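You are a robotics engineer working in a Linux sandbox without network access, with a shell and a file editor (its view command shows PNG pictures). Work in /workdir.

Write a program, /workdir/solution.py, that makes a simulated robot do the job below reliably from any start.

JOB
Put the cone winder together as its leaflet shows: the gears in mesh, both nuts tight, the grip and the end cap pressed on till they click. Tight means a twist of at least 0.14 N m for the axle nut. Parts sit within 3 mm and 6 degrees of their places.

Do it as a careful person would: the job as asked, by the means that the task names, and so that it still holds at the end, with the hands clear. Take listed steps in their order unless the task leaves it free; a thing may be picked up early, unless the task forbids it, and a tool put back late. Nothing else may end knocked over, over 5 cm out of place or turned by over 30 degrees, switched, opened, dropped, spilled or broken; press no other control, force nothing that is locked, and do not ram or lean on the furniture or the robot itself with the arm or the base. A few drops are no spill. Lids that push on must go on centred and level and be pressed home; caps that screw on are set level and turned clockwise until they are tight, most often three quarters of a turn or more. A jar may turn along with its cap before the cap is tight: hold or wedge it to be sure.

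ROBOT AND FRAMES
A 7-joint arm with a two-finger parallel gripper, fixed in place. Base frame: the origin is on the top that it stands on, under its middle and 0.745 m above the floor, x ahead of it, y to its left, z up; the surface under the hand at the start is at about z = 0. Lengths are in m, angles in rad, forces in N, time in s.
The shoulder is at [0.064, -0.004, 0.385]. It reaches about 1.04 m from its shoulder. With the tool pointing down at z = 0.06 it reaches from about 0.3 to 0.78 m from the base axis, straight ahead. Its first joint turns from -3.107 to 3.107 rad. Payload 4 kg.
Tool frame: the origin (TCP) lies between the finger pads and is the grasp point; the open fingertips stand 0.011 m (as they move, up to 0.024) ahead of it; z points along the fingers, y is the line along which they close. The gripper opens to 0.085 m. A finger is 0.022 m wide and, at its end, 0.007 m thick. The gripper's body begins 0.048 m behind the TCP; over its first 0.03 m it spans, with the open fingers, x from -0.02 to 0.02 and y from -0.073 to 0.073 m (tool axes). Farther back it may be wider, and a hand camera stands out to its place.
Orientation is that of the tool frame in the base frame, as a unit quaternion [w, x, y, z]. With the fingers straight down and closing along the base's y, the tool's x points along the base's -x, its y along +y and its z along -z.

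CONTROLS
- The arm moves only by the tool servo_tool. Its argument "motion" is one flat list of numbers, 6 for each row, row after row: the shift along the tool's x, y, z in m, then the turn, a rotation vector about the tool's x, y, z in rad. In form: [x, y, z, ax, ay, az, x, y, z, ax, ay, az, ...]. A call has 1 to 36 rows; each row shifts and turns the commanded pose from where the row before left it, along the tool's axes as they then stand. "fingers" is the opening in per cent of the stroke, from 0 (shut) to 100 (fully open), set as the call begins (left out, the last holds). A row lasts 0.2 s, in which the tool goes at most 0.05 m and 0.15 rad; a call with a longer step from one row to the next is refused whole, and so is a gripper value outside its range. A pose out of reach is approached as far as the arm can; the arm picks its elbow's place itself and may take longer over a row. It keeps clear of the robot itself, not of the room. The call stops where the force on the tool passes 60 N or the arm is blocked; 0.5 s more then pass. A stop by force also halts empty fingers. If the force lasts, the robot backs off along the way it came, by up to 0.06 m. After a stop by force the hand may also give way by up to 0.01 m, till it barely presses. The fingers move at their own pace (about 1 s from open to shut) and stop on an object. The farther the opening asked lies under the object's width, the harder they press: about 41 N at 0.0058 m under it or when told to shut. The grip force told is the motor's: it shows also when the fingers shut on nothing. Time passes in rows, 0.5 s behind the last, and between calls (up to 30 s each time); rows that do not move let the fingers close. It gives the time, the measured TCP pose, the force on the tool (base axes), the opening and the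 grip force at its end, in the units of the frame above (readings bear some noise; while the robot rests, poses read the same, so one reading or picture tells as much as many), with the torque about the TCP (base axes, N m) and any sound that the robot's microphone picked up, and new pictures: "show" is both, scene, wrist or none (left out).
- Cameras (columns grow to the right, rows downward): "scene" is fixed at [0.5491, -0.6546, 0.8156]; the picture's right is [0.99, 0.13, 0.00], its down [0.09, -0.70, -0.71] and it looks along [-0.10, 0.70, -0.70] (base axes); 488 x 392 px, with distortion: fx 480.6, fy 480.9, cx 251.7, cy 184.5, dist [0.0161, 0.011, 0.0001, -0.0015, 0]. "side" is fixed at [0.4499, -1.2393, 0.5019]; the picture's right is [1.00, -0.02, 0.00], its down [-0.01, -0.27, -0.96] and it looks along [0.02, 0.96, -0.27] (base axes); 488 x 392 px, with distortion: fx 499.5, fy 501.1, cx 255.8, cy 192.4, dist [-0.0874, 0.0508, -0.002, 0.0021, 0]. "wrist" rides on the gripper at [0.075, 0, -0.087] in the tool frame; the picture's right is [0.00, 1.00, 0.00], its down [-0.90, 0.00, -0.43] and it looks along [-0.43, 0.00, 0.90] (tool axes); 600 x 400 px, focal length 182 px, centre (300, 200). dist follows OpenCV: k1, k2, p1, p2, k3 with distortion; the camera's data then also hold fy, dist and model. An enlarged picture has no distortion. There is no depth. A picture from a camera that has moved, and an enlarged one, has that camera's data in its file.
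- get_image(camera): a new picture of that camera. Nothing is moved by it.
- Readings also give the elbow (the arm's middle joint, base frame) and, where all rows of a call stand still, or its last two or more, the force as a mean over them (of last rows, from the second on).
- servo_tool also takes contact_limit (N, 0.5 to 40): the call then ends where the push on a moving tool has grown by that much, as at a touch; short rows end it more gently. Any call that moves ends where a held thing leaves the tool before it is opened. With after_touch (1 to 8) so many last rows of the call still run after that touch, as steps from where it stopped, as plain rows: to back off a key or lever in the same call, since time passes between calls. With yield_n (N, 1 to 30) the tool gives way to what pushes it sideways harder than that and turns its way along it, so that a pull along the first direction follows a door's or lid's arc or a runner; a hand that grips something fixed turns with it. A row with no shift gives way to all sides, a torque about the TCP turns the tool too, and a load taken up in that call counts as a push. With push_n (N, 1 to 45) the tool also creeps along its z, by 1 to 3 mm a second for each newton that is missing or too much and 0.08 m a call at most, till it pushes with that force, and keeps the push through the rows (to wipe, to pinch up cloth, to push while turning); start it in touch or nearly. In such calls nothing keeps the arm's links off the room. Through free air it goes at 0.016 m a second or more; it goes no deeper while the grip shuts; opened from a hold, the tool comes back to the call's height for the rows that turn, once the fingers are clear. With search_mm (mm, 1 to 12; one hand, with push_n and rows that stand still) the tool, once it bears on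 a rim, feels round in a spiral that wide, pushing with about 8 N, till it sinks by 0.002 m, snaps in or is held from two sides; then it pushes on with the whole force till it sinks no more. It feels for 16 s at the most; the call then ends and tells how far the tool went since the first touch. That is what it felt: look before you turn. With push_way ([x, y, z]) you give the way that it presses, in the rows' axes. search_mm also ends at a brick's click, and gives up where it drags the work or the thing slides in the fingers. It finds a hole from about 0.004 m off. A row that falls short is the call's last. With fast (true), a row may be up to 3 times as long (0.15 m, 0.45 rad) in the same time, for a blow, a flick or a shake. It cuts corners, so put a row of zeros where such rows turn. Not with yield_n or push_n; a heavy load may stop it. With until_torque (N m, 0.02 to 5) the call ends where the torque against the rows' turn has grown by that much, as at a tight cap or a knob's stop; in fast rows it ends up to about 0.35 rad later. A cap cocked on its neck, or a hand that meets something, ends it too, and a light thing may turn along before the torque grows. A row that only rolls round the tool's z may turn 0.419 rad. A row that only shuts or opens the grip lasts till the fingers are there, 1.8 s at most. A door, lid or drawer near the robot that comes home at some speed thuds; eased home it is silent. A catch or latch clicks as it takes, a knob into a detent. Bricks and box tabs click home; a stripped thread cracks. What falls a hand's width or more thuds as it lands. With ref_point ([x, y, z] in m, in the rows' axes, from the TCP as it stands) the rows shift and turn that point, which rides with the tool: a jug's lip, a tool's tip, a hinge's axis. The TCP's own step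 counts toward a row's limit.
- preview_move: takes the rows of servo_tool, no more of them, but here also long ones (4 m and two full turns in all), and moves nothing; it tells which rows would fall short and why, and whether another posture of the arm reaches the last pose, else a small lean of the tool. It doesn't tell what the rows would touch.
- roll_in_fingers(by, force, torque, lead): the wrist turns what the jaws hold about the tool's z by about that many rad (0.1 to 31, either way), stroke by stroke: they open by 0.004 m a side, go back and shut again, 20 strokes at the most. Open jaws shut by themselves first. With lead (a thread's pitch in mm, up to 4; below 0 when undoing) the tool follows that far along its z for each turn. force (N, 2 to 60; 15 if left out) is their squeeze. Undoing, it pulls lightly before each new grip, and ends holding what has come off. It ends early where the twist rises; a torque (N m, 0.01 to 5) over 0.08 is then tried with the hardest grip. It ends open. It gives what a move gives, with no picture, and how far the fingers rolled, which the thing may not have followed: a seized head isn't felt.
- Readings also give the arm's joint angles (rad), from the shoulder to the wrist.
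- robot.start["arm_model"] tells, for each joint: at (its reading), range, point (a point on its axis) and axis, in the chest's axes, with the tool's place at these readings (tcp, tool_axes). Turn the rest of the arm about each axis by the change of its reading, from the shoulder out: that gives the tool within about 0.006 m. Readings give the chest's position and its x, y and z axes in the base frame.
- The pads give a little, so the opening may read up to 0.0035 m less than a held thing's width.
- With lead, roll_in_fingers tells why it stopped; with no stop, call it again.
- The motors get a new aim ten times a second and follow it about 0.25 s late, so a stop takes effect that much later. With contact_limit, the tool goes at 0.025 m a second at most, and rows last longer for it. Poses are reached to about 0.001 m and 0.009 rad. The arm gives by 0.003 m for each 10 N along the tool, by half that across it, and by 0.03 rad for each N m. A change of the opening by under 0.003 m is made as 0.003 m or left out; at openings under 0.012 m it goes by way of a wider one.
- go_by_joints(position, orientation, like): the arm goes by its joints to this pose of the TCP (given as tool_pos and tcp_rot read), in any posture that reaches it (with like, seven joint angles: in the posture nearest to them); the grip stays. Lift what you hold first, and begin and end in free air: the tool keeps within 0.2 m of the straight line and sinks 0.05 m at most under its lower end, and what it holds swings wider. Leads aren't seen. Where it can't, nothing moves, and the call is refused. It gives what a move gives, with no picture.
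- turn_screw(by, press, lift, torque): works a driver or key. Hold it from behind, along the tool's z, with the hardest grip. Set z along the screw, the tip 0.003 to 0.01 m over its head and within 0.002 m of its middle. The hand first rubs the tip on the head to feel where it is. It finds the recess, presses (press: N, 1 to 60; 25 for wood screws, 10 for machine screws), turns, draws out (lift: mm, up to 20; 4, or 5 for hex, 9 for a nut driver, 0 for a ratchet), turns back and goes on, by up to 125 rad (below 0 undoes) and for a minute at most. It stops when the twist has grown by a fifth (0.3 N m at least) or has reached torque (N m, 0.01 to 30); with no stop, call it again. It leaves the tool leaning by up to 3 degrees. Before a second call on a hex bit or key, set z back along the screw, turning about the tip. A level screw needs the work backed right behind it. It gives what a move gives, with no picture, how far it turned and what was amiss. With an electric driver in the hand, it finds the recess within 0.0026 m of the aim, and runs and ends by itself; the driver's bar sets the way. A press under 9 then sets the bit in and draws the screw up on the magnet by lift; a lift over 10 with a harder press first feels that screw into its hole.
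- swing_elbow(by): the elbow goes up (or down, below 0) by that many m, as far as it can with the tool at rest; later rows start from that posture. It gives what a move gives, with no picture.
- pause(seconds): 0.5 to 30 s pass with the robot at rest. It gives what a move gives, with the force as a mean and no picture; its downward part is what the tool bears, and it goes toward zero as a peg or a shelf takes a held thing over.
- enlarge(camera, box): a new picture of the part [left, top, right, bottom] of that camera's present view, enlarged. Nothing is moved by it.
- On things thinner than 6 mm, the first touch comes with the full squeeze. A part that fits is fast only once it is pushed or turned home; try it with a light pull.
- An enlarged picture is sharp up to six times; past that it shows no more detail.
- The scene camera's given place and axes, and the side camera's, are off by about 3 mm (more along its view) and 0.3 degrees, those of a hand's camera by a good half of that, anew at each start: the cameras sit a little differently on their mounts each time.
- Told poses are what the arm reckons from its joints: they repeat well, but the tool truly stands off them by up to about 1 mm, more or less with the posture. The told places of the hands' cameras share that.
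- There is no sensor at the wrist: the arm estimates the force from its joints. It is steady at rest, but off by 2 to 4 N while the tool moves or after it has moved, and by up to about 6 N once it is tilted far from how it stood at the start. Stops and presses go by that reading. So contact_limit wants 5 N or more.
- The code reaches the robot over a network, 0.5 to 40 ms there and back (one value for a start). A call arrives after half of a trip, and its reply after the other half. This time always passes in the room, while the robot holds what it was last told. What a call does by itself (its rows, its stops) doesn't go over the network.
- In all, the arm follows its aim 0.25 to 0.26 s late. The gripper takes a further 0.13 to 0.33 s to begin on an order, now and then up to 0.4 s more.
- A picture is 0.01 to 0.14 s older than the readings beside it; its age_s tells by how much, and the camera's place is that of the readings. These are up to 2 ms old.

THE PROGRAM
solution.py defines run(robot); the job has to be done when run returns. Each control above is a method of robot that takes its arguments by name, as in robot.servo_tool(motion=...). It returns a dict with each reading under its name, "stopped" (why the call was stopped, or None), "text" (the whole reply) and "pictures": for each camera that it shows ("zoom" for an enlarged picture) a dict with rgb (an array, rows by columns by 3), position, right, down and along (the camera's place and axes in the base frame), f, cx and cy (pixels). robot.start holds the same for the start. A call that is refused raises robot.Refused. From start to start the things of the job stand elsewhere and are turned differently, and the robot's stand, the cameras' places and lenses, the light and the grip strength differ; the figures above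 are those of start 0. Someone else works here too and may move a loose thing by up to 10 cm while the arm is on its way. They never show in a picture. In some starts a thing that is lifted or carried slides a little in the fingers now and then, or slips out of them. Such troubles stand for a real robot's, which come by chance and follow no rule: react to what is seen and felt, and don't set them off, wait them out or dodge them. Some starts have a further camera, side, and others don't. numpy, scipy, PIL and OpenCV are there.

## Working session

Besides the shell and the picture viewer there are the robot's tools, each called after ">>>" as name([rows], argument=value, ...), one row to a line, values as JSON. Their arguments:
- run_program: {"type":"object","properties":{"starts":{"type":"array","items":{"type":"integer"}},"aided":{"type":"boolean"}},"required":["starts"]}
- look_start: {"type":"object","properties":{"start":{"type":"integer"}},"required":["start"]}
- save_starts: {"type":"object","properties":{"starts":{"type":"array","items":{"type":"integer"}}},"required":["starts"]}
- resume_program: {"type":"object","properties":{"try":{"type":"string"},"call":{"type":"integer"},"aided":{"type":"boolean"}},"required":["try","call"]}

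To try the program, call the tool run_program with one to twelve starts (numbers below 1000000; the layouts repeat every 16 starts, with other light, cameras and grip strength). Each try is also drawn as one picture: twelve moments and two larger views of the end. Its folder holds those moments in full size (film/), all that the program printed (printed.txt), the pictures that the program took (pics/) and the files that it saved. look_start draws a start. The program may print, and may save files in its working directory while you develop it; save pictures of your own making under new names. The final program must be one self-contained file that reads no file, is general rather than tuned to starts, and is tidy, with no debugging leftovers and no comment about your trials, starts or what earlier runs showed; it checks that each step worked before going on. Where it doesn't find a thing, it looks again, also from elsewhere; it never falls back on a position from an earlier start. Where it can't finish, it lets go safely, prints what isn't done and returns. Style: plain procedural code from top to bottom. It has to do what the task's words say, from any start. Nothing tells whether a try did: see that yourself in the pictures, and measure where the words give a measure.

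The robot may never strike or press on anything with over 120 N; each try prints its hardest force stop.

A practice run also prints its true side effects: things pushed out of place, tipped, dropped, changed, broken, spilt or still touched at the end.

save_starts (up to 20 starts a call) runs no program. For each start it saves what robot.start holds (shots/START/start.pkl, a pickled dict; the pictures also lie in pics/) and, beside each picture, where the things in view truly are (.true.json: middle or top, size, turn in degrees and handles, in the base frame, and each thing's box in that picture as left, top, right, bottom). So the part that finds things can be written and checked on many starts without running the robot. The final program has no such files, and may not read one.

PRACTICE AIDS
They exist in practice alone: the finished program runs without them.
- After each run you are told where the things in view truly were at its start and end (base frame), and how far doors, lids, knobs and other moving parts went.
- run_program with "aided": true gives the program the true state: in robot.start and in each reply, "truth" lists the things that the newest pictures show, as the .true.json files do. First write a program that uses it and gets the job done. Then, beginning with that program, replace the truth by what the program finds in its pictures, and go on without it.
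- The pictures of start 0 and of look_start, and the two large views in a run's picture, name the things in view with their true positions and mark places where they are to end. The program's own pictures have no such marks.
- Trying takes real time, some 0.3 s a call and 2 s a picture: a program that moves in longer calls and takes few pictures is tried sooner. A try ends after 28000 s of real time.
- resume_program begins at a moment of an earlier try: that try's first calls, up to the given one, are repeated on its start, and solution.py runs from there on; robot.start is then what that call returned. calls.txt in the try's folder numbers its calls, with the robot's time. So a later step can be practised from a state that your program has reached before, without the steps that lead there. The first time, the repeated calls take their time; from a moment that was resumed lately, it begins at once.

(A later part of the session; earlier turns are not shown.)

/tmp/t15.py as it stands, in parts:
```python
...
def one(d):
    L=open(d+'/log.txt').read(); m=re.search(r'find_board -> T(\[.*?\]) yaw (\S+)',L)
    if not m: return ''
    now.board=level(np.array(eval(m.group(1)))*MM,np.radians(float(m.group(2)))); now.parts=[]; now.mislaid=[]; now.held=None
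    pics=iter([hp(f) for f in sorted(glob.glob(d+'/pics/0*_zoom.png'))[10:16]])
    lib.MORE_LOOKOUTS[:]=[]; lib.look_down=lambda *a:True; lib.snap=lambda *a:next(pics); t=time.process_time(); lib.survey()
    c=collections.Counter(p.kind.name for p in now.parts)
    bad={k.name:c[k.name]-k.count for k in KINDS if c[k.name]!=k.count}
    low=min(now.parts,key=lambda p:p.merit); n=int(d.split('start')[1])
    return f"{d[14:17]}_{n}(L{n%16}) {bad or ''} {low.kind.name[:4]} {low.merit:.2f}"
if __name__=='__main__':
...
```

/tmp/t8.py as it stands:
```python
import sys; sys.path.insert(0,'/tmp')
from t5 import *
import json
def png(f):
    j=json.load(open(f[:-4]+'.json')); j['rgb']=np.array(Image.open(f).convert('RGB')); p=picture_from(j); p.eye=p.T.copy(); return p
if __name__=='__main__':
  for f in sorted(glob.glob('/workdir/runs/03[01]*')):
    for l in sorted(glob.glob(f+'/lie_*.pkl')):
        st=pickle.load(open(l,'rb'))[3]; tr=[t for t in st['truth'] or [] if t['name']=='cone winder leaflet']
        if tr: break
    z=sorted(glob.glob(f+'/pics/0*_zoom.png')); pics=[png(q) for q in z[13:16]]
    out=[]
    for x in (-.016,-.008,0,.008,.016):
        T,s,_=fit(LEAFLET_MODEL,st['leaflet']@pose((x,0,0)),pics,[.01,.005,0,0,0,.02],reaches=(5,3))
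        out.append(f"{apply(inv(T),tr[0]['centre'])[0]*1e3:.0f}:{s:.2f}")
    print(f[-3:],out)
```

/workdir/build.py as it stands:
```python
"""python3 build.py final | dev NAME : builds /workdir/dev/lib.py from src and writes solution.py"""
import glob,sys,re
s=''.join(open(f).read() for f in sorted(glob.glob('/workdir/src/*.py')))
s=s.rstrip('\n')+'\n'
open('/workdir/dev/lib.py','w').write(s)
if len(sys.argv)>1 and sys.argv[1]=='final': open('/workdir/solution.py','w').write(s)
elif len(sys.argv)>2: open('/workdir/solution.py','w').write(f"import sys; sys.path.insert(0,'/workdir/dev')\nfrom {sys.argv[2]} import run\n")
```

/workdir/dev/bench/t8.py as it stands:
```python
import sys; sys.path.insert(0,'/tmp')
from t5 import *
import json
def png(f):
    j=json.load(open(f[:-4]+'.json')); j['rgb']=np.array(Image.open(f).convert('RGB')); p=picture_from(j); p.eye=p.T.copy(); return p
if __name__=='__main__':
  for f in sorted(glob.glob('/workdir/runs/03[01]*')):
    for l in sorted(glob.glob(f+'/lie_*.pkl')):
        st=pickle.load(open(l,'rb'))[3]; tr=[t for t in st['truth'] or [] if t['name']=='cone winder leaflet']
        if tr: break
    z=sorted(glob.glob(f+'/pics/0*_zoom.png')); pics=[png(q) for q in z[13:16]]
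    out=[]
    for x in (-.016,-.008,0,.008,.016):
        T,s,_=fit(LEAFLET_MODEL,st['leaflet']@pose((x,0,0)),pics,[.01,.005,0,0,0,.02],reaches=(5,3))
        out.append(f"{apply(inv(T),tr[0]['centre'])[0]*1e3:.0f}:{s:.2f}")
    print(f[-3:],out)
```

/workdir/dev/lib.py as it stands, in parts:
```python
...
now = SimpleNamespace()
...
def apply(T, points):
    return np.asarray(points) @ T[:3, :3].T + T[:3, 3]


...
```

```bash
cd /workdir; python3 - <<'E'
s=open('/tmp/t15.py').read()
s=s.replace("    L=open(d+'/log.txt').read();","    n=int(d.split('start')[1]); L=open(sorted(glob.glob(d+'/log.txt') or [f for f in glob.glob('/workdir/runs/0[23]*/log.txt') if int(f.split('start')[1][:-8])%16==n%16 and 'find_board -> T' in open(f).read()])[-1]).read();")
s=s.replace("{bad or ''}","{bad or ''}{[(p.kind.name,round(p.merit,2),np.round(apply(inv(now.board),p.T[:3,3])[:2],2).tolist()) for p in now.parts if bad.get(p.kind.name,0)>0] or ''}")
open('/tmp/t15.py','w').write(s)
E
nohup python3 /tmp/t15.py 037 031 032 029_start141 027_start2 030_start146 026_start0 028_start115 > /tmp/reg.txt 2>&1 &
sleep 570; cat /tmp/reg.txt
```

```text
(no output)
```

```bash
while pgrep -f t15.py >/dev/null; do sleep 5; done; cat /tmp/reg.txt
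```

```text
Still running in the background as job /tmp/bash_jobs.1000/2a96c6c2b407 (pid 9583).
```

```bash
cat /tmp/reg.txt
```

```text
026_0(L0) {'grip': -1} cone 1.09; 027_2(L2)  coll 1.07; 028_115(L3)  coll 1.00; 029_141(L13)  end  1.04; 030_146(L2)  coll 1.04; 031_148(L4)  coll 1.08; 031_149(L5)  coll 1.17; 031_150(L6)  coll 1.25; 031_152(L8)  coll 1.13; 031_156(L12)  nut 1.10; 031_157(L13)  end  1.15; 032_161(L1)  idle 1.18; 032_164(L4)  yarn 1.16; 032_165(L5)  end  1.00; 032_168(L8)  coll 0.93; 032_172(L12)  coll 1.16; 032_173(L13)  coll 1.23; 037_1001(L9)  coll 1.06; 037_1002(L10)  coll 1.12; 037_1003(L11)  coll 1.06; 037_1004(L12)  nut 1.01; 037_1005(L13)  end  1.06; 037_1006(L14)  coll 0.98; 037_1007(L15)  coll 1.06; 037_1008(L0)  nut 1.03; 037_1009(L1)  yarn 1.28; 037_1010(L2)  coll 1.12; 037_1011(L3)  idle 1.21; 037_1012(L4)  cran 1.01
```

```bash
cd /workdir; python3 build.py dev inject
```

```text
(no output)
```

>>> run_program(starts=[205,193,199,201,202,206], aided=true)

```text
start 205: the program ran to its end; ended at 2404 s after 1107 calls; force stops 0; side effects: none; picture: runs/038_start205/film.png
truly, at the start (base frame, m): white spacer collar middle [0.401, 0.199, 0.005], turned -29.0 degrees; white spacer collar middle [0.316, 0.4, 0.005], turned -71.0 degrees; white spacer collar middle [0.255, 0.416, 0.005], turned -24.0 degrees; large crank gear middle [0.141, 0.367, 0.018], turned -12.0 degrees; dark idler gear middle [0.185, 0.235, 0.012], turned -49.0 degrees; geared spindle middle [0.622, 0.294, 0.05], turned -118.0 degrees; empty green card cone middle [0.549, 0.081, 0.055], turned 131.0 degrees; yarn guide middle [0.349, 0.167, 0.053], turned 150.0 degrees; blue tension roller middle [0.579, 0.426, 0.012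], turned -135.0 degrees; axle nut middle [0.36, 0.425, 0.007], turned -103.0 degrees; axle nut middle [0.52, 0.427, 0.007], turned 78.0 degrees; red crank grip middle [0.39, 0.249, 0.024], turned -108.0 degrees; black end cap middle [0.631, 0.511, 0.007], turned -33.0 degrees; cone winder leaflet middle [0.385, 0.564, 0.133], turned 0.0 degrees
truly, at the end (base frame, m): white spacer collar middle [0.43, 0.32, 0.023], turned -54.0 degrees; white spacer collar middle [0.378, 0.32, 0.023], turned -113.0 degrees; white spacer collar middle [0.297, 0.32, 0.023], turned 137.0 degrees; large crank gear middle [0.297, 0.32, 0.046], turned -1.0 degrees; dark idler gear middle [0.377, 0.32, 0.04], turned -98.0 degrees; geared spindle middle [0.43, 0.32, 0.078], turned -107.0 degrees; empty green card cone middle [0.487, 0.093, 0.018], turned 41.0 degrees; yarn guide middle [0.497, 0.347, 0.071], turned 180.0 degrees; blue tension roller middle [0.497, 0.29, 0.03], turned -171.0 degrees; axle nut middle [0.297, 0.32, 0.059], turned -123.0 degrees; axle nut middle [0.378, 0.32, 0.059], turned 120.0 degrees; red crank grip middle [0.26, 0.32, 0.064], turned 129.0 degrees; black end cap middle [0.497, 0.29, 0.051], turned -1.0 degrees
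crank 56; idler 90; grip 160; spind 62; rolle 55; end c 306; Stopped: there is no room to put the cone down. Not done: cone.
calls 1078 sim 2404.5 real 2687

start 193: the program ran to its end; ended at 2145 s after 953 calls; force stops 0; side effects: none; picture: runs/038_start193/film.png
truly, at the start (base frame, m): white spacer collar middle [0.398, 0.421, 0.005], turned -60.0 degrees; white spacer collar middle [0.669, 0.071, 0.005], turned 68.0 degrees; white spacer collar middle [0.703, 0.158, 0.005], turned -75.0 degrees; large crank gear middle [0.245, 0.305, 0.018], turned 0.0 degrees; dark idler gear middle [0.275, 0.407, 0.012], turned -88.0 degrees; geared spindle middle [0.697, 0.34, 0.05], turned -31.0 degrees; empty green card cone middle [0.679, 0.421, 0.055], turned -88.0 degrees; yarn guide middle [0.525, 0.404, 0.053], turned -19.0 degrees; blue tension roller middle [0.587, 0.156, 0.012], turned -151.0 degrees; axle nut middle [0.39, 0.124, 0.007], turned 11.0 degrees; axle nut middle [0.467, 0.419, 0.007], turned 154.0 degrees; red crank grip middle [0.33, 0.251, 0.024], turned -152.0 degrees; black end cap middle [0.648, 0.209, 0.007], turned 86.0 degrees
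truly, at the end (base frame, m): white spacer collar middle [0.478, 0.32, 0.023], turned -105.0 degrees; white spacer collar middle [0.53, 0.32, 0.023], turned 64.0 degrees; white spacer collar middle [0.397, 0.32, 0.023], turned -82.0 degrees; large crank gear middle [0.397, 0.32, 0.046], turned 0.0 degrees; dark idler gear middle [0.477, 0.32, 0.04], turned -61.0 degrees; geared spindle middle [0.53, 0.32, 0.078], turned -179.0 degrees; empty green card cone middle [0.529, 0.319, 0.103], turned -99.0 degrees; yarn guide middle [0.597, 0.347, 0.071], turned 180.0 degrees; blue tension roller middle [0.597, 0.29, 0.03], turned -114.0 degrees; axle nut middle [0.397, 0.32, 0.059], turned 35.0 degrees; axle nut middle [0.478, 0.32, 0.059], turned -109.0 degrees; red crank grip middle [0.36, 0.32, 0.064], turned -37.0 degrees; black end cap middle [0.597, 0.29, 0.051], turned 21.0 degrees; cone winder leaflet middle [0.5, 0.566, 0.133], turned 1.0 degrees; dark swift arm middle [0.84, 0.365, 0.01], turned 90.0 degrees; pale swift arm middle [0.9, 0.365, 0.01], turned 90.0 degrees
colla 57; colla 56; colla 58; crank 60; idler 74; grip 126; spind 151; end c 65; yarn  95; The cone winder is put together.
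calls 953 sim 2144.8 real 2370

start 199: the program ran to its end; ended at 1718 s after 781 calls; force stops 0; side effects: none; picture: runs/038_start199/film.png
truly, at the start (base frame, m): white spacer collar middle [0.319, 0.14, 0.005], turned -73.0 degrees; white spacer collar middle [0.187, 0.093, 0.005], turned 147.0 degrees; white spacer collar middle [0.373, 0.204, 0.005], turned 67.0 degrees; large crank gear middle [0.198, 0.316, 0.018], turned -5.0 degrees; dark idler gear middle [0.165, 0.438, 0.012], turned -10.0 degrees; geared spindle middle [0.584, 0.07, 0.05], turned 136.0 degrees; empty green card cone middle [0.632, 0.245, 0.055], turned 58.0 degrees; yarn guide middle [0.646, 0.421, 0.053], turned -101.0 degrees; blue tension roller middle [0.433, 0.082, 0.012], turned -156.0 degrees; axle nut middle [0.312, 0.413, 0.007], turned -29.0 degrees; axle nut middle [0.566, 0.173, 0.007], turned 127.0 degrees; red crank grip middle [0.442, 0.178, 0.024], turned 144.0 degrees; black end cap middle [0.381, 0.111, 0.007], turned 61.0 degrees; cone winder leaflet middle [0.435, 0.564, 0.133], turned 0.0 degrees; dark swift arm middle [0.79, 0.365, 0.01], turned 90.0 degrees
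truly, at the end (base frame, m): white spacer collar middle [0.347, 0.32, 0.023], turned -19.0 degrees; white spacer collar middle [0.48, 0.32, 0.023], turned -10.0 degrees; large crank gear middle [0.347, 0.32, 0.046], turned 1.0 degrees; dark idler gear middle [0.428, 0.32, 0.04], turned -120.0 degrees; geared spindle middle [0.48, 0.32, 0.078], turned 154.0 degrees; empty green card cone middle [0.48, 0.32, 0.103], turned 73.0 degrees; yarn guide middle [0.547, 0.347, 0.071], turned -1.0 degrees; blue tension roller middle [0.547, 0.29, 0.03], turned -138.0 degrees; axle nut middle [0.347, 0.32, 0.059], turned 91.0 degrees; axle nut middle [0.428, 0.32, 0.059], turned 156.0 degrees; red crank grip middle [0.31, 0.319, 0.064], turned 144.0 degrees; black end cap middle [0.547, 0.29, 0.051], turned 80.0 degrees; cone winder leaflet middle [0.435, 0.564, 0.133], turned 0.0 degrees; dark swift arm middle [0.79, 0.365, 0.01], turned 90.0 degrees; pale swift arm middle [0.85, 0.365, 0.01], turned 90.0 degrees
colla 81; colla 55; idler 62; spind 61; end c 65; cone 55; The cone winder is put together.
calls 777 sim 1718.3 real 1806

start 201: the program ran to its end; ended at 10052 s after 2802 calls; force stops 0; side effects: none; picture: runs/038_start201/film.png
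truly, at the start (base frame, m): white spacer collar middle [0.482, 0.179, 0.005], turned 6.0 degrees; white spacer collar middle [0.173, 0.209, 0.005], turned -129.0 degrees; white spacer collar middle [0.315, 0.089, 0.005], turned -176.0 degrees; large crank gear middle [0.211, 0.299, 0.018], turned 4.0 degrees; dark idler gear middle [0.168, 0.465, 0.012], turned -152.0 degrees; geared spindle middle [0.564, 0.085, 0.05], turned -52.0 degrees; empty green card cone middle [0.431, 0.411, 0.055], turned -48.0 degrees; yarn guide middle [0.499, 0.405, 0.053], turned -154.0 degrees; blue tension roller middle [0.627, 0.25, 0.012], turned -151.0 degrees; axle nut middle [0.325, 0.214, 0.007], turned 90.0 degrees; axle nut middle [0.294, 0.147, 0.007], turned -150.0 degrees; red crank grip middle [0.471, 0.25, 0.024], turned -40.0 degrees; black end cap middle [0.34, 0.15, 0.007], turned -147.0 degrees
truly, at the end (base frame, m): white spacer collar middle [0.479, 0.32, 0.023], turned 13.0 degrees; white spacer collar middle [0.347, 0.32, 0.023], turned 84.0 degrees; white spacer collar middle [0.427, 0.32, 0.023], turned -150.0 degrees; large crank gear middle [0.347, 0.32, 0.046], turned -2.0 degrees; dark idler gear middle [0.428, 0.32, 0.04], turned -18.0 degrees; geared spindle middle [0.479, 0.32, 0.078], turned -29.0 degrees; empty green card cone middle [0.479, 0.32, 0.103], turned -60.0 degrees; yarn guide middle [0.547, 0.347, 0.071], turned 0.0 degrees; blue tension roller middle [0.547, 0.29, 0.03], turned -121.0 degrees; axle nut middle [0.428, 0.32, 0.059], turned 52.0 degrees; axle nut middle [0.347, 0.32, 0.059], turned -135.0 degrees; red crank grip middle [0.31, 0.321, 0.064], turned 43.0 degrees; black end cap middle [0.547, 0.29, 0.051], turned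 -74.0 degrees; cone winder leaflet middle [0.454, 0.566, 0.133], turned -1.0 degrees; dark swift arm middle [0.79, 0.365, 0.01], turned 90.0 degrees; pale swift arm middle [0.85, 0.365, 0.01], turned 90.0 degrees
colla 58; colla 76; crank 74; idler 236; nut 71; nut 71; grip 166; spind 61; rolle 56; end c 67; yarn  1766; The cone winder is put together.
calls 2801 sim 10051.7 real 10834

start 202: the program ran to its end; ended at 8540 s after 617 calls; force stops 0; side effects: none; picture: runs/038_start202/film.png
truly, at the start (base frame, m): white spacer collar middle [0.324, 0.153, 0.005], turned -168.0 degrees; white spacer collar middle [0.215, 0.22, 0.005], turned 12.0 degrees; white spacer collar middle [0.274, 0.165, 0.005], turned 19.0 degrees; large crank gear middle [0.185, 0.332, 0.018], turned -17.0 degrees; dark idler gear middle [0.166, 0.457, 0.012], turned -75.0 degrees; geared spindle middle [0.64, 0.334, 0.05], turned 94.0 degrees; empty green card cone middle [0.438, 0.127, 0.055], turned -173.0 degrees; yarn guide middle [0.6, 0.432, 0.053], turned -2.0 degrees; blue tension roller middle [0.621, 0.217, 0.012], turned 28.0 degrees; axle nut middle [0.415, 0.424, 0.007], turned -139.0 degrees; axle nut middle [0.546, 0.217, 0.007], turned 117.0 degrees; red crank grip middle [0.368, 0.25, 0.024], turned 21.0 degrees; black end cap middle [0.569, 0.12, 0.007], turned -111.0 degrees; cone winder leaflet middle [0.435, 0.564, 0.133], turned 0.0 degrees
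truly, at the end (base frame, m): white spacer collar middle [0.347, 0.32, 0.023], turned -104.0 degrees; white spacer collar middle [0.479, 0.32, 0.023], turned -5.0 degrees; white spacer collar middle [0.428, 0.32, 0.023], turned 31.0 degrees; large crank gear middle [0.347, 0.32, 0.046], turned -3.0 degrees; dark idler gear middle [0.428, 0.32, 0.04], turned -136.0 degrees; geared spindle middle [0.64, 0.334, 0.05], turned 94.0 degrees; empty green card cone middle [0.438, 0.127, 0.055], turned -173.0 degrees; yarn guide middle [0.6, 0.432, 0.053], turned -2.0 degrees; blue tension roller middle [0.621, 0.217, 0.012], turned 28.0 degrees; axle nut middle [0.415, 0.424, 0.007], turned -139.0 degrees; axle nut middle [0.347, 0.32, 0.059], turned -91.0 degrees; red crank grip middle [0.368, 0.25, 0.024], turned 21.0 degrees; black end cap middle [0.569, 0.12, 0.007], turned -111.0 degrees; cone winder leaflet middle [0.435, 0.564, 0.133], turned 0.0 degrees; shaft lever middle [0.087, 0.5, 0.006], turned 0.0 degrees; shaft lever middle [0.043, 0.5, 0.006], turned 0.0 degrees
colla 81; Stopped: the nut could not be fitted. Not done: nut on axle 1, nut on axle 2, grip, spindle, roller, end cap, yarn guide, cone.
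calls 617 sim 8540.0 real 6338

start 206: the program ran to its end; ended at 1207 s after 510 calls; force stops 0; side effects: none; picture: runs/038_start206/film.png
truly, at the start (base frame, m): white spacer collar middle [0.338, -0.111, 0.005], turned 80.0 degrees; white spacer collar middle [0.405, -0.113, 0.005], turned -66.0 degrees; white spacer collar middle [0.285, 0.019, 0.005], turned 23.0 degrees; large crank gear middle [0.354, 0.08, 0.018], turned -42.0 degrees; dark idler gear middle [0.253, -0.055, 0.012], turned -88.0 degrees; geared spindle middle [0.644, -0.062, 0.05], turned -124.0 degrees; empty green card cone middle [0.767, -0.181, 0.055], turned -50.0 degrees; yarn guide middle [0.532, -0.287, 0.053], turned 165.0 degrees; blue tension roller middle [0.687, -0.201, 0.012], turned 130.0 degrees; axle nut middle [0.504, -0.204, 0.007], turned -105.0 degrees; axle nut middle [0.37, -0.2, 0.007], turned -169.0 degrees; red crank grip middle [0.583, 0.029, 0.024], turned -55.0 degrees; black end cap middle [0.564, -0.241, 0.007], turned 75.0 degrees; cone winder leaflet middle [0.703, 0.089, 0.133], turned -44.0 degrees; shaft lever middle [0.415, 0.292, 0.006], turned -45.0 degrees
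truly, at the end (base frame, m): white spacer collar middle [0.528, -0.076, 0.023], turned 169.0 degrees; white spacer collar middle [0.472, -0.019, 0.023], turned -46.0 degrees; white spacer collar middle [0.566, -0.112, 0.023], turned -13.0 degrees; large crank gear middle [0.327, 0.103, 0.009], turned 141.0 degrees; dark idler gear middle [0.253, -0.055, 0.012], turned -88.0 degrees; geared spindle middle [0.644, -0.062, 0.05], turned -124.0 degrees; empty green card cone middle [0.767, -0.181, 0.055], turned -50.0 degrees; yarn guide middle [0.532, -0.287, 0.053], turned 165.0 degrees; blue tension roller middle [0.687, -0.201, 0.012], turned 130.0 degrees; axle nut middle [0.504, -0.204, 0.007], turned -105.0 degrees; axle nut middle [0.37, -0.2, 0.007], turned -169.0 degrees; red crank grip middle [0.583, 0.029, 0.024], turned -55.0 degrees; black end cap middle [0.564, -0.241, 0.007], turned 75.0 degrees; blue warp roller middle [0.155, 0.17, 0.023], turned -45.0 degrees; end rail middle [0.187, 0.219, 0.02], turned -45.0 degrees; end rail middle [0.222, 0.255, 0.02], turned -45.0 degrees
colla 55; colla 57; Stopped: the crank gear could not be fitted. Not done: crank gear, idler gear, nut on axle 1, nut on axle 2, grip, spindle, roller, end cap, yarn guide, cone.
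calls 510 sim 1207.3 real 1684
```

```bash
cd /workdir && ls src dev runs | head -120 && wc -l src/*.py && cat build.py && ls runs/038_start202
```

```text
dev:
__pycache__
act.py
ba0.py
bench
cal0.pkl
collect.py
core.py
dims.pkl
dims.py
dims2.py
dims3.py
drops.py
e1.py
e2.py
e3.py
e4.py
e5.py
full.py
handshape.py
inject.py
late.py
lib.py
lib0.py
s1.pkl
s2.pkl
s3.pkl
s4.pkl
s5.pkl
s6.pkl
state.pkl
sv.py
util.py
vis0.py
wrap.py

runs:
002_start0
003_start1
004_start0
005_start0
006_start0
007_start7
008_start7
009_start7
010_start7
011_start7
012_start9
013_start9
014_start10
015_start10
016_start10
017_start10
018_start10
019_start10
020_start10
021_start0
022_start16
022_start17
023_start18
023_start19
023_start20
023_start21
023_start22
023_start23
023_start24
023_start30
024_start10
025_start10
026_start0
026_start14
026_start5
026_start9
027_start1
027_start11
027_start2
027_start3
027_start4
027_start6
027_start7
027_start8
028_start112
028_start115
028_start116
028_start117
028_start120
028_start123
028_start124
028_start125
028_start127
029_start132
029_start136
029_start140
029_start141
030_start144
030_start145
030_start146
030_start147
031_start148
031_start149
031_start150
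031_start152
031_start156
031_start157
032_start161
032_start164
032_start165
032_start168
032_start172
032_start173
033_start164
034_start0
035_start164
035_start168
035_start173
036_start176
036_start178
036_start179
036_start180
036_start182
  150 src/10_geometry.py
   91 src/20_kit.py
  129 src/30_match.py
  233 src/40_arm.py
   59 src/50_camera.py
   85 src/60_board.py
  243 src/70_find.py
  184 src/75_search.py
  328 src/80_handle.py
  194 src/85_fit.py
   60 src/90_run.py
 1756 total
"""python3 build.py final | dev NAME : builds /workdir/dev/lib.py from src and writes solution.py"""
import glob,sys,re
s=''.join(open(f).read() for f in sorted(glob.glob('/workdir/src/*.py')))
s=s.rstrip('\n')+'\n'
open('/workdir/dev/lib.py','w').write(s)
if len(sys.argv)>1 and sys.argv[1]=='final': open('/workdir/solution.py','w').write(s)
elif len(sys.argv)>2: open('/workdir/solution.py','w').write(f"import sys; sys.path.insert(0,'/workdir/dev')\nfrom {sys.argv[2]} import run\n")
calls.txt
dbg_001.jpg
dbg_001.pkl
dbg_002.jpg
dbg_002.pkl
dbg_003.jpg
dbg_004.jpg
dbg_005.jpg
dbg_006.jpg
dbg_006.pkl
dbg_007.jpg
dbg_007.pkl
dbg_008.jpg
dbg_008.pkl
dbg_009.jpg
dbg_009.pkl
dbg_010.jpg
dbg_010.pkl
dbg_011.jpg
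dbg_011.pkl
dbg_012.jpg
dbg_012.pkl
dbg_013.jpg
dbg_013.pkl
dbg_014.jpg
dbg_014.pkl
dbg_015.jpg
dbg_015.pkl
dbg_016.jpg
dbg_016.pkl
dbg_017.jpg
dbg_017.pkl
dbg_018.jpg
dbg_018.pkl
dbg_019.jpg
dbg_019.pkl
dbg_020.jpg
dbg_020.pkl
dbg_021.jpg
dbg_021.pkl
dbg_022.jpg
dbg_022.pkl
dbg_023.jpg
dbg_023.pkl
dbg_024.jpg
dbg_024.pkl
dbg_025.jpg
dbg_025.pkl
dbg_026.jpg
dbg_026.pkl
dbg_027.jpg
dbg_027.pkl
dbg_028.jpg
dbg_028.pkl
dbg_029.jpg
dbg_030.jpg
dbg_030.pkl
dbg_031.jpg
dbg_031.pkl
dbg_032.jpg
dbg_032.pkl
dbg_033.jpg
dbg_033.pkl
dbg_034.jpg
dbg_034.pkl
dbg_035.jpg
dbg_036.jpg
dbg_036.pkl
dbg_037.jpg
dbg_037.pkl
dbg_038.jpg
dbg_038.pkl
dbg_039.jpg
dbg_039.pkl
dbg_040.jpg
dbg_040.pkl
dbg_041.jpg
dbg_041.pkl
dbg_042.jpg
dbg_042.pkl
dbg_043.jpg
dbg_043.pkl
dbg_044.jpg
dbg_044.pkl
dbg_045.jpg
dbg_045.pkl
dbg_046.jpg
dbg_046.pkl
dbg_047.jpg
dbg_047.pkl
dbg_048.jpg
dbg_048.pkl
dbg_049.jpg
dbg_049.pkl
dbg_050.jpg
dbg_050.pkl
dbg_051.jpg
dbg_051.pkl
dbg_052.jpg
dbg_052.pkl
dbg_053.jpg
dbg_053.pkl
dbg_054.jpg
dbg_054.pkl
dbg_055.jpg
dbg_055.pkl
dbg_056.jpg
dbg_056.pkl
dbg_057.jpg
dbg_057.pkl
film
film.png
lie_003.pkl
lie_004.pkl
lie_005.pkl
lie_029.pkl
lie_035.pkl
log.txt
pics
printed.txt
solution.py
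```

```bash
cd /workdir && cat l.sh s.sh /tmp/f.sh; grep '^## ' runs/038_start202/log.txt | cut -c1-200 | head -150
```

```text
d=$(ls -d runs/$1*/ | tail -1); [ -n "$2" ] && d=$(ls -d runs/$1*_start$2/ | tail -1); grep '^##' $d/log.txt | cut -c4-${3:-210}
python3 st.py $1 400 | sed 's/REFUSED go_by_joints {} it found no way there; nothing moved; /R;/g' | cut -c1-${3:-1500} | tail -${2:-3}
f () 
{ 
    awk -v a=$2 -v b=$3 '{n=($1=="##")?$2:$1} n+0>=a && n+0<=b' runs/$1/log.txt | grep -v '^[0-9]* enlarge' | sed "s/| q: .*\]//; s/servo_tool //; s/'motion'/m/; s/| t: [0-9.]*//" | cut -c1-${4:-170}
}
## 25 44 find_board -> T[435.0, 319.4, 0.0] yaw -0.0 lean 0.0
## 44 71 survey -> None cran cone spin idle yarn grip roll nut nut coll coll coll end 
## 44 71 find collar -> collar T[323.5, 152.6, -0.0] yaw -0.0 lean 0.0
## 49 108 measure_loose collar -> True T[323.4, 152.4, -0.0] yaw -0.0 lean 0.0 TRUE-d [0.6, 0.6, 0.0] yaw -168.0 tilt 0 dbg 1
## 52 114 go_over [441] collar -> T[323.4, 152.4, 26.9] yaw -150.0 lean 180.0
## 56 119 measure_held -> True score 0.59 grasp [-0.3, 0.5, 26.8] d [-0.0, 0.5, -0.0] [0.0, -0.0, -0.0] TRUE-d [0.5, 0.8, -0.0] yaw -168.0 tilt 0 dbg 2
## 57 120 pick_up collar [60] -> True
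## 59 123 mislay collar -> None
## LOST 59 collar T[323.4, 152.7, 159.3] yaw -149.7 lean 179.7 board [-111.5, -166.8, 159.3]
## DROPPED collar [-111.0, -167.0, 133.0] to ([-112.0, -165.0, 5.0], 0)
## 73 143 how_it_lies collar [2] [107.3, 202.7, -3.3] -> ('T[109.0, 198.6, 7.1] yaw 91.0 lean 92.5', 0.4419) low -3.3 TRUE-d [106.1, 16.4, -1.9] yaw 12.0 tilt 0 dbg 3
## 73 143 inspect collar [92.6, 194.7, 10.0] -> None no
## 91 200 how_it_lies collar [2] [297.1, 367.6, 18.0] -> ('T[300.3, 370.9, 9.8] yaw 87.5 lean 99.5', 0.5543) low -1.5 TRUE-d [-85.5, -155.8, -4.0] yaw 12.0 tilt 0 dbg 4
## 91 200 inspect collar [295.7, 372.4, 10.0] -> None no
## 99 221 how_it_lies collar [2] [325.2, 155.1, 4.8] -> ('T[322.4, 154.6, 0.6] yaw -0.0 lean 0.0', 1.1989) low 0.6 TRUE-d [0.6, 0.4, -0.6] yaw -169.0 tilt 0 dbg 5
## 99 221 inspect collar [327.1, 157.7, 10.0] -> None added
## 99 221 find collar -> collar T[322.4, 154.6, 0.0] yaw -0.0 lean 0.0
## 104 241 measure_loose collar -> True T[322.1, 154.7, -0.0] yaw -0.0 lean 0.0 TRUE-d [0.9, 0.3, 0.0] yaw -169.0 tilt 0 dbg 6
## 107 246 go_over [446] collar -> T[322.1, 154.7, 26.9] yaw -156.0 lean 180.0
## 111 251 measure_held -> True score 0.61 grasp [-0.2, 0.1, 27.0] d [-0.3, 0.1, -0.0] [-0.0, -0.2, 0.0] TRUE-d [1.1, 0.5, -0.0] yaw -169.0 tilt 0 dbg 7
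## 112 252 pick_up collar [60] -> True
## 118 263 pin_shift collar on axle 1 [347.0, 319.5, 64.3] -> T[0.0, -0.1, 0.1] yaw -0.0 lean 0.0
## 119 263 measure_held -> True score 0.71 grasp [-0.0, 0.3, 26.7] d [0.1, 0.2, -0.3] [0.0, -0.1, 0.0] TRUE-d [0.3, 0.7, -0.1] yaw -103.0 tilt 0 dbg 8
## 122 268 lower_on collar on axle 1 -> True left 0.2
## 125 271 measure_on_pin collar T[347.0, 319.5, 18.0] yaw -0.0 lean 0.0 -> True score 0.66 [-0.4, 0.3, 0.8] 66.0 TRUE-d [0.5, 0.3, -0.8] yaw -103.0 tilt 0 dbg 9
## 125 271 find collar -> collar T[346.5, 319.7, 18.8] yaw 65.9 lean 0.0
## STEP 0 done collar on axle 1 True 81
## 125 271 find collar -> collar T[272.9, 164.8, -0.0] yaw -0.0 lean 0.0
## 131 278 measure_loose collar -> True T[273.1, 164.5, -0.0] yaw -0.0 lean 0.0 TRUE-d [0.9, 0.5, 0.0] yaw 19.0 tilt 0 dbg 10
## 134 283 go_over [438] collar -> T[273.1, 164.5, 26.9] yaw -144.0 lean 180.0
## 138 288 measure_held -> True score 0.63 grasp [-0.3, 0.4, 26.9] d [-0.3, 0.4, -0.0] [0.0, -0.2, -0.0] TRUE-d [0.9, 0.9, 0.0] yaw 19.0 tilt 0 dbg 11
## 139 290 pick_up collar [60] -> True
## 145 300 pin_shift collar on axle 2 [427.6, 319.4, 64.3] -> T[-0.1, -0.2, 0.0] yaw -0.0 lean 0.0
## 146 300 measure_held -> True score 0.72 grasp [-0.2, 0.3, 26.2] d [0.1, -0.1, -0.7] [-0.0, -0.4, -0.0] TRUE-d [0.3, 1.0, -0.4] yaw 31.0 tilt 0 dbg 12
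## 149 305 lower_on collar on axle 2 -> True left 0.4
## 152 308 measure_on_pin collar T[427.6, 319.4, 18.0] yaw -0.0 lean 0.0 -> True score 0.69 [-0.0, 0.4, 0.8] 12.1 TRUE-d [0.5, 0.1, -0.8] yaw 31.0 tilt 0 dbg 13
## 152 308 find collar -> collar T[427.5, 319.9, 18.8] yaw 12.0 lean 0.0
## STEP 0 done collar on axle 2 False 27
## 152 308 find collar -> collar T[214.8, 219.9, -0.0] yaw -0.0 lean 0.0
## 158 314 measure_loose collar -> True T[215.2, 219.5, -0.0] yaw -0.0 lean 0.0 TRUE-d [-0.2, 0.5, 0.0] yaw 12.0 tilt 0 dbg 14
## 161 321 go_over [448] collar -> T[215.2, 219.5, 26.9] yaw -126.0 lean 180.0
## 165 326 measure_held -> True score 0.66 grasp [-0.2, 0.3, 26.9] d [-0.3, 0.3, -0.0] [0.0, -0.1, -0.0] TRUE-d [-0.0, 0.7, 0.0] yaw 12.0 tilt 0 dbg 15
## 166 328 pick_up collar [60] -> True
## 172 339 pin_shift collar on axle 3 [479.2, 319.4, 66.8] -> T[0.3, -0.1, -0.0] yaw -0.0 lean 0.0
## 173 339 measure_held -> True score 0.71 grasp [-0.1, 0.4, 26.5] d [0.1, 0.1, -0.4] [-0.0, -0.6, 0.0] TRUE-d [0.5, 1.3, 0.2] yaw -6.0 tilt 0 dbg 16
## 176 346 lower_on collar on axle 3 -> True left 0.2
## 179 348 measure_on_pin collar T[479.2, 319.4, 18.0] yaw -0.0 lean 0.0 -> True score 0.68 [0.3, -0.1, 0.7] -17.9 TRUE-d [-0.5, 0.6, -0.7] yaw -5.0 tilt 0 dbg 17
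## 179 348 find collar -> collar T[479.5, 319.4, 18.7] yaw -17.9 lean 0.0
## STEP 0 done collar on axle 3 False 27
## 179 348 find crank gear -> crank gear T[184.8, 332.5, 0.0] yaw 5.8 lean 0.0
## 184 353 measure_loose crank gear -> True T[184.9, 331.9, -0.0] yaw -16.6 lean 0.0 TRUE-d [0.1, 0.1, 0.0] yaw -17.0 tilt 0 dbg 18
## 187 362 go_over [78] crank gear -> T[184.9, 331.9, 37.7] yaw -160.6 lean 180.0
## 191 367 measure_held -> True score 0.69 grasp [-0.6, 0.4, 37.5] d [-0.2, 0.4, -0.0] [0.0, -0.1, 0.0] TRUE-d [0.2, 0.4, -0.0] yaw -17.0 tilt 0 dbg 19
## 192 369 pick_up crank gear [1] -> True
## 198 382 pin_shift crank gear [347.0, 319.5, 64.3] -> T[-0.1, -0.2, 0.0] yaw -0.0 lean 0.0
## 199 382 measure_held -> True score 0.72 grasp [-0.8, 0.4, 37.2] d [-0.2, 0.1, -0.3] [0.0, -0.1, 0.1] TRUE-d [0.6, 1.1, -0.2] yaw 0.0 tilt 0 dbg 20
## 202 388 lower_on crank gear -> True left 0.3
## 205 390 measure_on_pin crank gear T[347.0, 319.5, 28.0] yaw -0.0 lean 0.0 -> True score 0.73 [-0.2, 0.1, -0.1] 0.1 TRUE-d [0.2, 0.4, 0.1] yaw 0.0 tilt 0 dbg 21
## 205 390 find crank gear -> crank gear T[346.8, 319.6, 27.9] yaw 0.1 lean 0.0
## STEP 0 done crank gear False 26
## 205 390 find idler gear -> idler gear T[166.0, 456.6, -0.0] yaw -4.9 lean 0.0
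## 208 394 measure_on_pin crank gear T[347.0, 319.5, 28.0] yaw -0.0 lean 0.0 -> True score 0.74 [-0.1, 0.2, -0.1] 0.1 TRUE-d [0.2, 0.3, 0.1] yaw 0.0 tilt 0 dbg 22
## 213 400 measure_loose idler gear -> True T[166.2, 456.2, -0.0] yaw -4.9 lean 0.0 TRUE-d [-0.2, 0.8, 0.0] yaw -75.0 tilt 0 dbg 23
## 216 408 go_over [513] idler gear -> T[166.2, 456.2, 38.2] yaw -100.9 lean 180.0
## 220 413 measure_held -> True score 0.7 grasp [-0.1, -0.2, 38.1] d [-0.3, -0.1, -0.0] [0.0, 0.0, -0.1] TRUE-d [0.1, 1.1, -0.0] yaw -75.0 tilt 0 dbg 24
## 221 415 pick_up idler gear [18] -> True
## 227 427 pin_shift idler gear [427.6, 319.4, 64.3] -> T[-0.0, -0.1, 0.0] yaw -0.0 lean 0.0
## 228 427 measure_held -> True score 0.64 grasp [0.1, 0.1, 38.3] d [0.2, 0.3, 0.2] [0.0, -0.1, -0.1] TRUE-d [0.2, 0.6, 0.8] yaw -140.0 tilt 0 dbg 25
## 231 432 lower_on idler gear -> True left 0.2
## 234 435 measure_on_pin idler gear T[427.6, 319.4, 28.0] yaw -170.2 lean 0.0 -> True score 0.76 [-0.4, -0.3, -0.4] -69.1 TRUE-d [0.8, 0.9, 0.4] yaw -139.0 tilt 0 dbg 26
## 234 435 find idler gear -> idler gear T[427.2, 319.1, 27.6] yaw -69.2 lean 0.0
## STEP 0 done idler gear False 29
## 234 435 find nut -> nut T[545.6, 216.0, 0.0] yaw -0.0 lean 0.0
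## 239 443 measure_loose nut -> True T[545.5, 215.9, 0.0] yaw -0.0 lean 0.0 TRUE-d [0.5, 1.1, 0.5] yaw 117.0 tilt 0 dbg 27
## 242 458 go_over [575] nut -> T[545.5, 215.9, 27.8] yaw 114.0 lean 180.0
## 246 464 measure_held -> True score 0.69 grasp [-0.4, -0.1, 27.6] d [-0.4, -0.2, -0.0] [0.0, 0.7, -0.0] TRUE-d [0.5, 0.6, 0.5] yaw 114.0 tilt 0 dbg 28
## 247 465 pick_up nut [60] -> True
## 250 470 mislay nut -> None
## LOST 250 nut T[511.8, 239.6, 159.8] yaw 131.3 lean 179.9 board [76.9, -79.8, 159.8]
## DROPPED nut [77.0, -79.0, 132.0] to ([65.0, -101.0, 7.0], 180)
## 264 494 how_it_lies nut [2] [498.9, 215.3, -5.7] -> ('T[499.7, 215.9, -3.4] yaw 90.3 lean 5.4', 1.1906) low -4.1 TRUE-d [0.6, 1.5, 4.0] yaw 169.0 tilt 180 dbg 29
## 264 494 inspect nut [500.9, 221.5, 11.0] -> None added
## 264 494 find nut -> nut T[499.7, 215.9, 0.7] yaw 90.3 lean 5.4
## 269 514 measure_loose nut -> True T[500.3, 217.5, 0.7] yaw 90.3 lean 5.4 TRUE-d [-0.1, -0.1, -0.1] yaw 169.0 tilt 180 dbg 30
## 273 525 go_over [508] nut -> T[499.3, 219.9, 28.3] yaw -107.6 lean 174.6
## 277 530 measure_held -> True score 0.4 grasp [1.5, 0.4, 27.5] d [1.2, 0.5, 0.0] [-0.0, 0.1, -0.0] TRUE-d [-0.7, -1.1, -0.1] yaw 169.0 tilt 180 dbg 31
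## 278 532 pick_up nut [60] -> True
## 284 544 pin_shift nut on axle 1 [347.0, 319.5, 64.3] -> T[0.0, 0.0, 0.0] yaw -0.0 lean 0.0
## 285 544 measure_held -> True score 0.56 grasp [2.7, -0.0, 28.1] d [1.3, -0.5, 0.7] [0.0, 7.2, 0.0] TRUE-d [-2.5, -1.9, -0.2] yaw 154.0 tilt 176 dbg 32
## 289 548 measure_held -> True score 0.49 grasp [3.1, 0.6, 26.6] d [0.3, 0.6, -1.6] [0.0, 2.4, 0.0] TRUE-d [-2.5, -2.0, 0.7] yaw 155.0 tilt 179 dbg 33
## 290 554 lower_on nut on axle 1 -> True left -1.7
## 293 556 measure_on_pin nut T[347.0, 319.5, 59.0] yaw -0.0 lean 0.0 -> False score 0.3 [0.0, 0.0, 0.0] 66.1 TRUE-d [0.0, 0.5, -6.5] yaw 156.0 tilt 180 dbg 34
## 293 556 mislay nut -> None
## 308 582 how_it_lies nut [2] [345.4, 314.0, 63.8] -> ('T[347.3, 319.9, 50.1] yaw -90.1 lean 1.5', 1.2069) low 49.9 TRUE-d [-0.2, 0.1, 2.4] yaw 156.0 tilt 180 dbg 35
## 308 582 inspect nut [346.4, 306.5, 11.0] -> None added
## 308 582 find nut -> nut T[347.1, 319.9, 50.1] yaw -90.1 lean 0.0
## 312 598 go_over [53] nut -> T[347.0, 319.5, 80.3] yaw -132.0 lean 180.0
## 321 951 tighten nut T[347.0, 319.5, 52.5] yaw -0.0 lean 0.0 -> False
## 322 951 measure_on_pin nut T[347.0, 319.5, 52.5] yaw -0.0 lean 0.0 -> True score 0.78 [-0.1, -1.0, -3.4] -90.1 TRUE-d [0.1, 0.5, 3.4] yaw 125.0 tilt 180 dbg 36
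## 322 951 find nut -> nut T[346.9, 318.5, 49.1] yaw -90.1 lean 0.0
## 326 962 go_over [53] nut -> T[347.0, 319.5, 80.3] yaw -132.0 lean 180.0
## 335 1309 tighten nut T[347.0, 319.5, 52.5] yaw -0.0 lean 0.0 -> False
## 336 1309 measure_on_pin nut T[347.0, 319.5, 52.5] yaw -0.0 lean 0.0 -> True score 0.78 [-0.2, -0.2, -2.9] -90.1 TRUE-d [0.2, 0.7, 2.9] yaw 89.0 tilt 180 dbg 37
## 336 1309 find nut -> nut T[346.8, 319.3, 49.6] yaw -90.1 lean 0.0
## 340 1320 go_over [53] nut -> T[347.0, 319.5, 80.3] yaw -132.0 lean 180.0
## 349 1677 tighten nut T[347.0, 319.5, 52.5] yaw -0.0 lean 0.0 -> False
## 350 1677 measure_on_pin nut T[347.0, 319.5, 52.5] yaw -0.0 lean 0.0 -> True score 0.76 [-0.0, -0.8, -3.5] -90.1 TRUE-d [0.1, 0.3, 3.5] yaw -125.0 tilt 180 dbg 38
## 350 1677 find nut -> nut T[346.9, 318.7, 49.0] yaw -90.1 lean 0.0
## 354 1688 go_over [53] nut -> T[347.0, 319.5, 80.3] yaw -132.0 lean 180.0
## 363 2047 tighten nut T[347.0, 319.5, 52.5] yaw -0.0 lean 0.0 -> False
## 364 2047 measure_on_pin nut T[347.0, 319.5, 52.5] yaw -0.0 lean 0.0 -> True score 0.78 [-0.2, -0.9, -3.6] -90.1 TRUE-d [0.2, 0.5, 3.6] yaw -163.0 tilt 180 dbg 39
## 364 2047 find nut -> nut T[346.8, 318.5, 48.9] yaw -90.1 lean 0.0
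## 368 2058 go_over [53] nut -> T[347.0, 319.5, 80.3] yaw -132.0 lean 180.0
## 377 2398 tighten nut T[347.0, 319.5, 52.5] yaw -0.0 lean 0.0 -> False
## 378 2398 measure_on_pin nut T[347.0, 319.5, 52.5] yaw -0.0 lean 0.0 -> True score 0.77 [-0.2, 0.0, -2.0] -90.1 TRUE-d [-0.8, 0.5, 2.0] yaw 160.0 tilt 180 dbg 40
## 378 2398 find nut -> nut T[346.8, 319.5, 50.5] yaw -90.1 lean 0.0
## 382 2402 go_over [53] nut -> T[347.0, 319.5, 80.3] yaw -132.0 lean 180.0
## 391 2752 tighten nut T[347.0, 319.5, 52.5] yaw -0.0 lean 0.0 -> False
## 392 2752 measure_on_pin nut T[347.0, 319.5, 52.5] yaw -0.0 lean 0.0 -> True score 0.78 [-0.1, -0.8, -3.2] -90.1 TRUE-d [0.1, 0.3, 3.2] yaw 124.0 tilt 180 dbg 41
## 392 2752 find nut -> nut T[346.9, 318.7, 49.3] yaw -90.1 lean 0.0
## 396 2763 go_over [53] nut -> T[347.0, 319.5, 80.3] yaw -132.0 lean 180.0
## 405 3123 tighten nut T[347.0, 319.5, 52.5] yaw -0.0 lean 0.0 -> False
## 406 3123 measure_on_pin nut T[347.0, 319.5, 52.5] yaw -0.0 lean 0.0 -> True score 0.78 [0.0, -0.9, -3.2] -90.1 TRUE-d [0.0, 0.4, 3.2] yaw -91.0 tilt 180 dbg 42
## 406 3123 find nut -> nut T[347.0, 318.6, 49.3] yaw -90.1 lean 0.0
## 410 3134 go_over [53] nut -> T[347.0, 319.5, 80.3] yaw -132.0 lean 180.0
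## 419 3491 tighten nut T[347.0, 319.5, 52.5] yaw -0.0 lean 0.0 -> False
## 420 3491 measure_on_pin nut T[347.0, 319.5, 52.5] yaw -0.0 lean 0.0 -> True score 0.77 [-0.0, -0.7, -2.9] -90.1 TRUE-d [0.0, 0.2, 2.9] yaw 54.0 tilt 180 dbg 43
## 420 3491 find nut -> nut T[347.0, 318.8, 49.6] yaw -90.1 lean 0.0
## 424 3502 go_over [53] nut -> T[347.0, 319.5, 80.3] yaw -132.0 lean 180.0
## 433 3856 tighten nut T[347.0, 319.5, 52.5] yaw -0.0 lean 0.0 -> False
## 434 3856 measure_on_pin nut T[347.0, 319.5, 52.5] yaw -0.0 lean 0.0 -> True score 0.79 [0.1, -1.0, -3.0] -90.1 TRUE-d [-0.1, 0.5, 3.0] yaw 16.0 tilt 180 dbg 44
## 434 3856 find nut -> nut T[347.1, 318.5, 49.5] yaw -90.1 lean 0.0
## 438 3867 go_over [53] nut -> T[347.0, 319.5, 80.3] yaw -132.0 lean 180.0
## 447 4206 tighten nut T[347.0, 319.5, 52.5] yaw -0.0 lean 0.0 -> False
## 448 4206 measure_on_pin nut T[347.0, 319.5, 52.5] yaw -0.0 lean 0.0 -> True score 0.8 [-0.2, -0.5, -2.9] -90.1 TRUE-d [0.3, 1.0, 2.9] yaw 159.0 tilt 180 dbg 45
## 448 4206 find nut -> nut T[346.7, 319.0, 49.6] yaw -90.1 lean 0.0
## 452 4217 go_over [53] nut -> T[347.0, 319.5, 80.3] yaw -132.0 lean 180.0
## 461 4577 tighten nut T[347.0, 319.5, 52.5] yaw -0.0 lean 0.0 -> False
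## 462 4577 measure_on_pin nut T[347.0, 319.5, 52.5] yaw -0.0 lean 0.0 -> True score 0.78 [-0.3, -0.8, -3.5] -90.1 TRUE-d [0.3, 0.3, 3.5] yaw -55.0 tilt 180 dbg 46
## 462 4577 find nut -> nut T[346.7, 318.7, 49.0] yaw -90.1 lean 0.0
## 466 4588 go_over [53] nut -> T[347.0, 319.5, 80.3] yaw -132.0 lean 180.0
## 475 4936 tighten nut T[347.0, 319.5, 52.5] yaw -0.0 lean 0.0 -> False
## 476 4936 measure_on_pin nut T[347.0, 319.5, 52.5] yaw -0.0 lean 0.0 -> True score 0.78 [-0.1, -0.5, -2.9] -90.1 TRUE-d [0.1, -0.0, 2.9] yaw -90.0 tilt 180 dbg 47
## 476 4936 find nut -> nut T[346.9, 319.0, 49.6] yaw -90.1 lean 0.0
## 480 4947 go_over [53] nut -> T[347.0, 319.5, 80.3] yaw -132.0 lean 180.0
## 489 5310 tighten nut T[347.0, 319.5, 52.5] yaw -0.0 lean 0.0 -> False
## 490 5310 measure_on_pin nut T[347.0, 319.5, 52.5] yaw -0.0 lean 0.0 -> True score 0.79 [-0.3, -0.5, -3.6] -90.1 TRUE-d [-0.6, 1.0, 3.6] yaw 55.0 tilt 180 dbg 48
## 490 5310 find nut -> nut T[346.6, 319.0, 48.9] yaw -90.1 lean 0.0
## 494 5320 go_over [53] nut -> T[347.0, 319.5, 80.3] yaw -132.0 lean 180.0
## 503 5666 tighten nut T[347.0, 319.5, 52.5] yaw -0.0 lean 0.0 -> False
```

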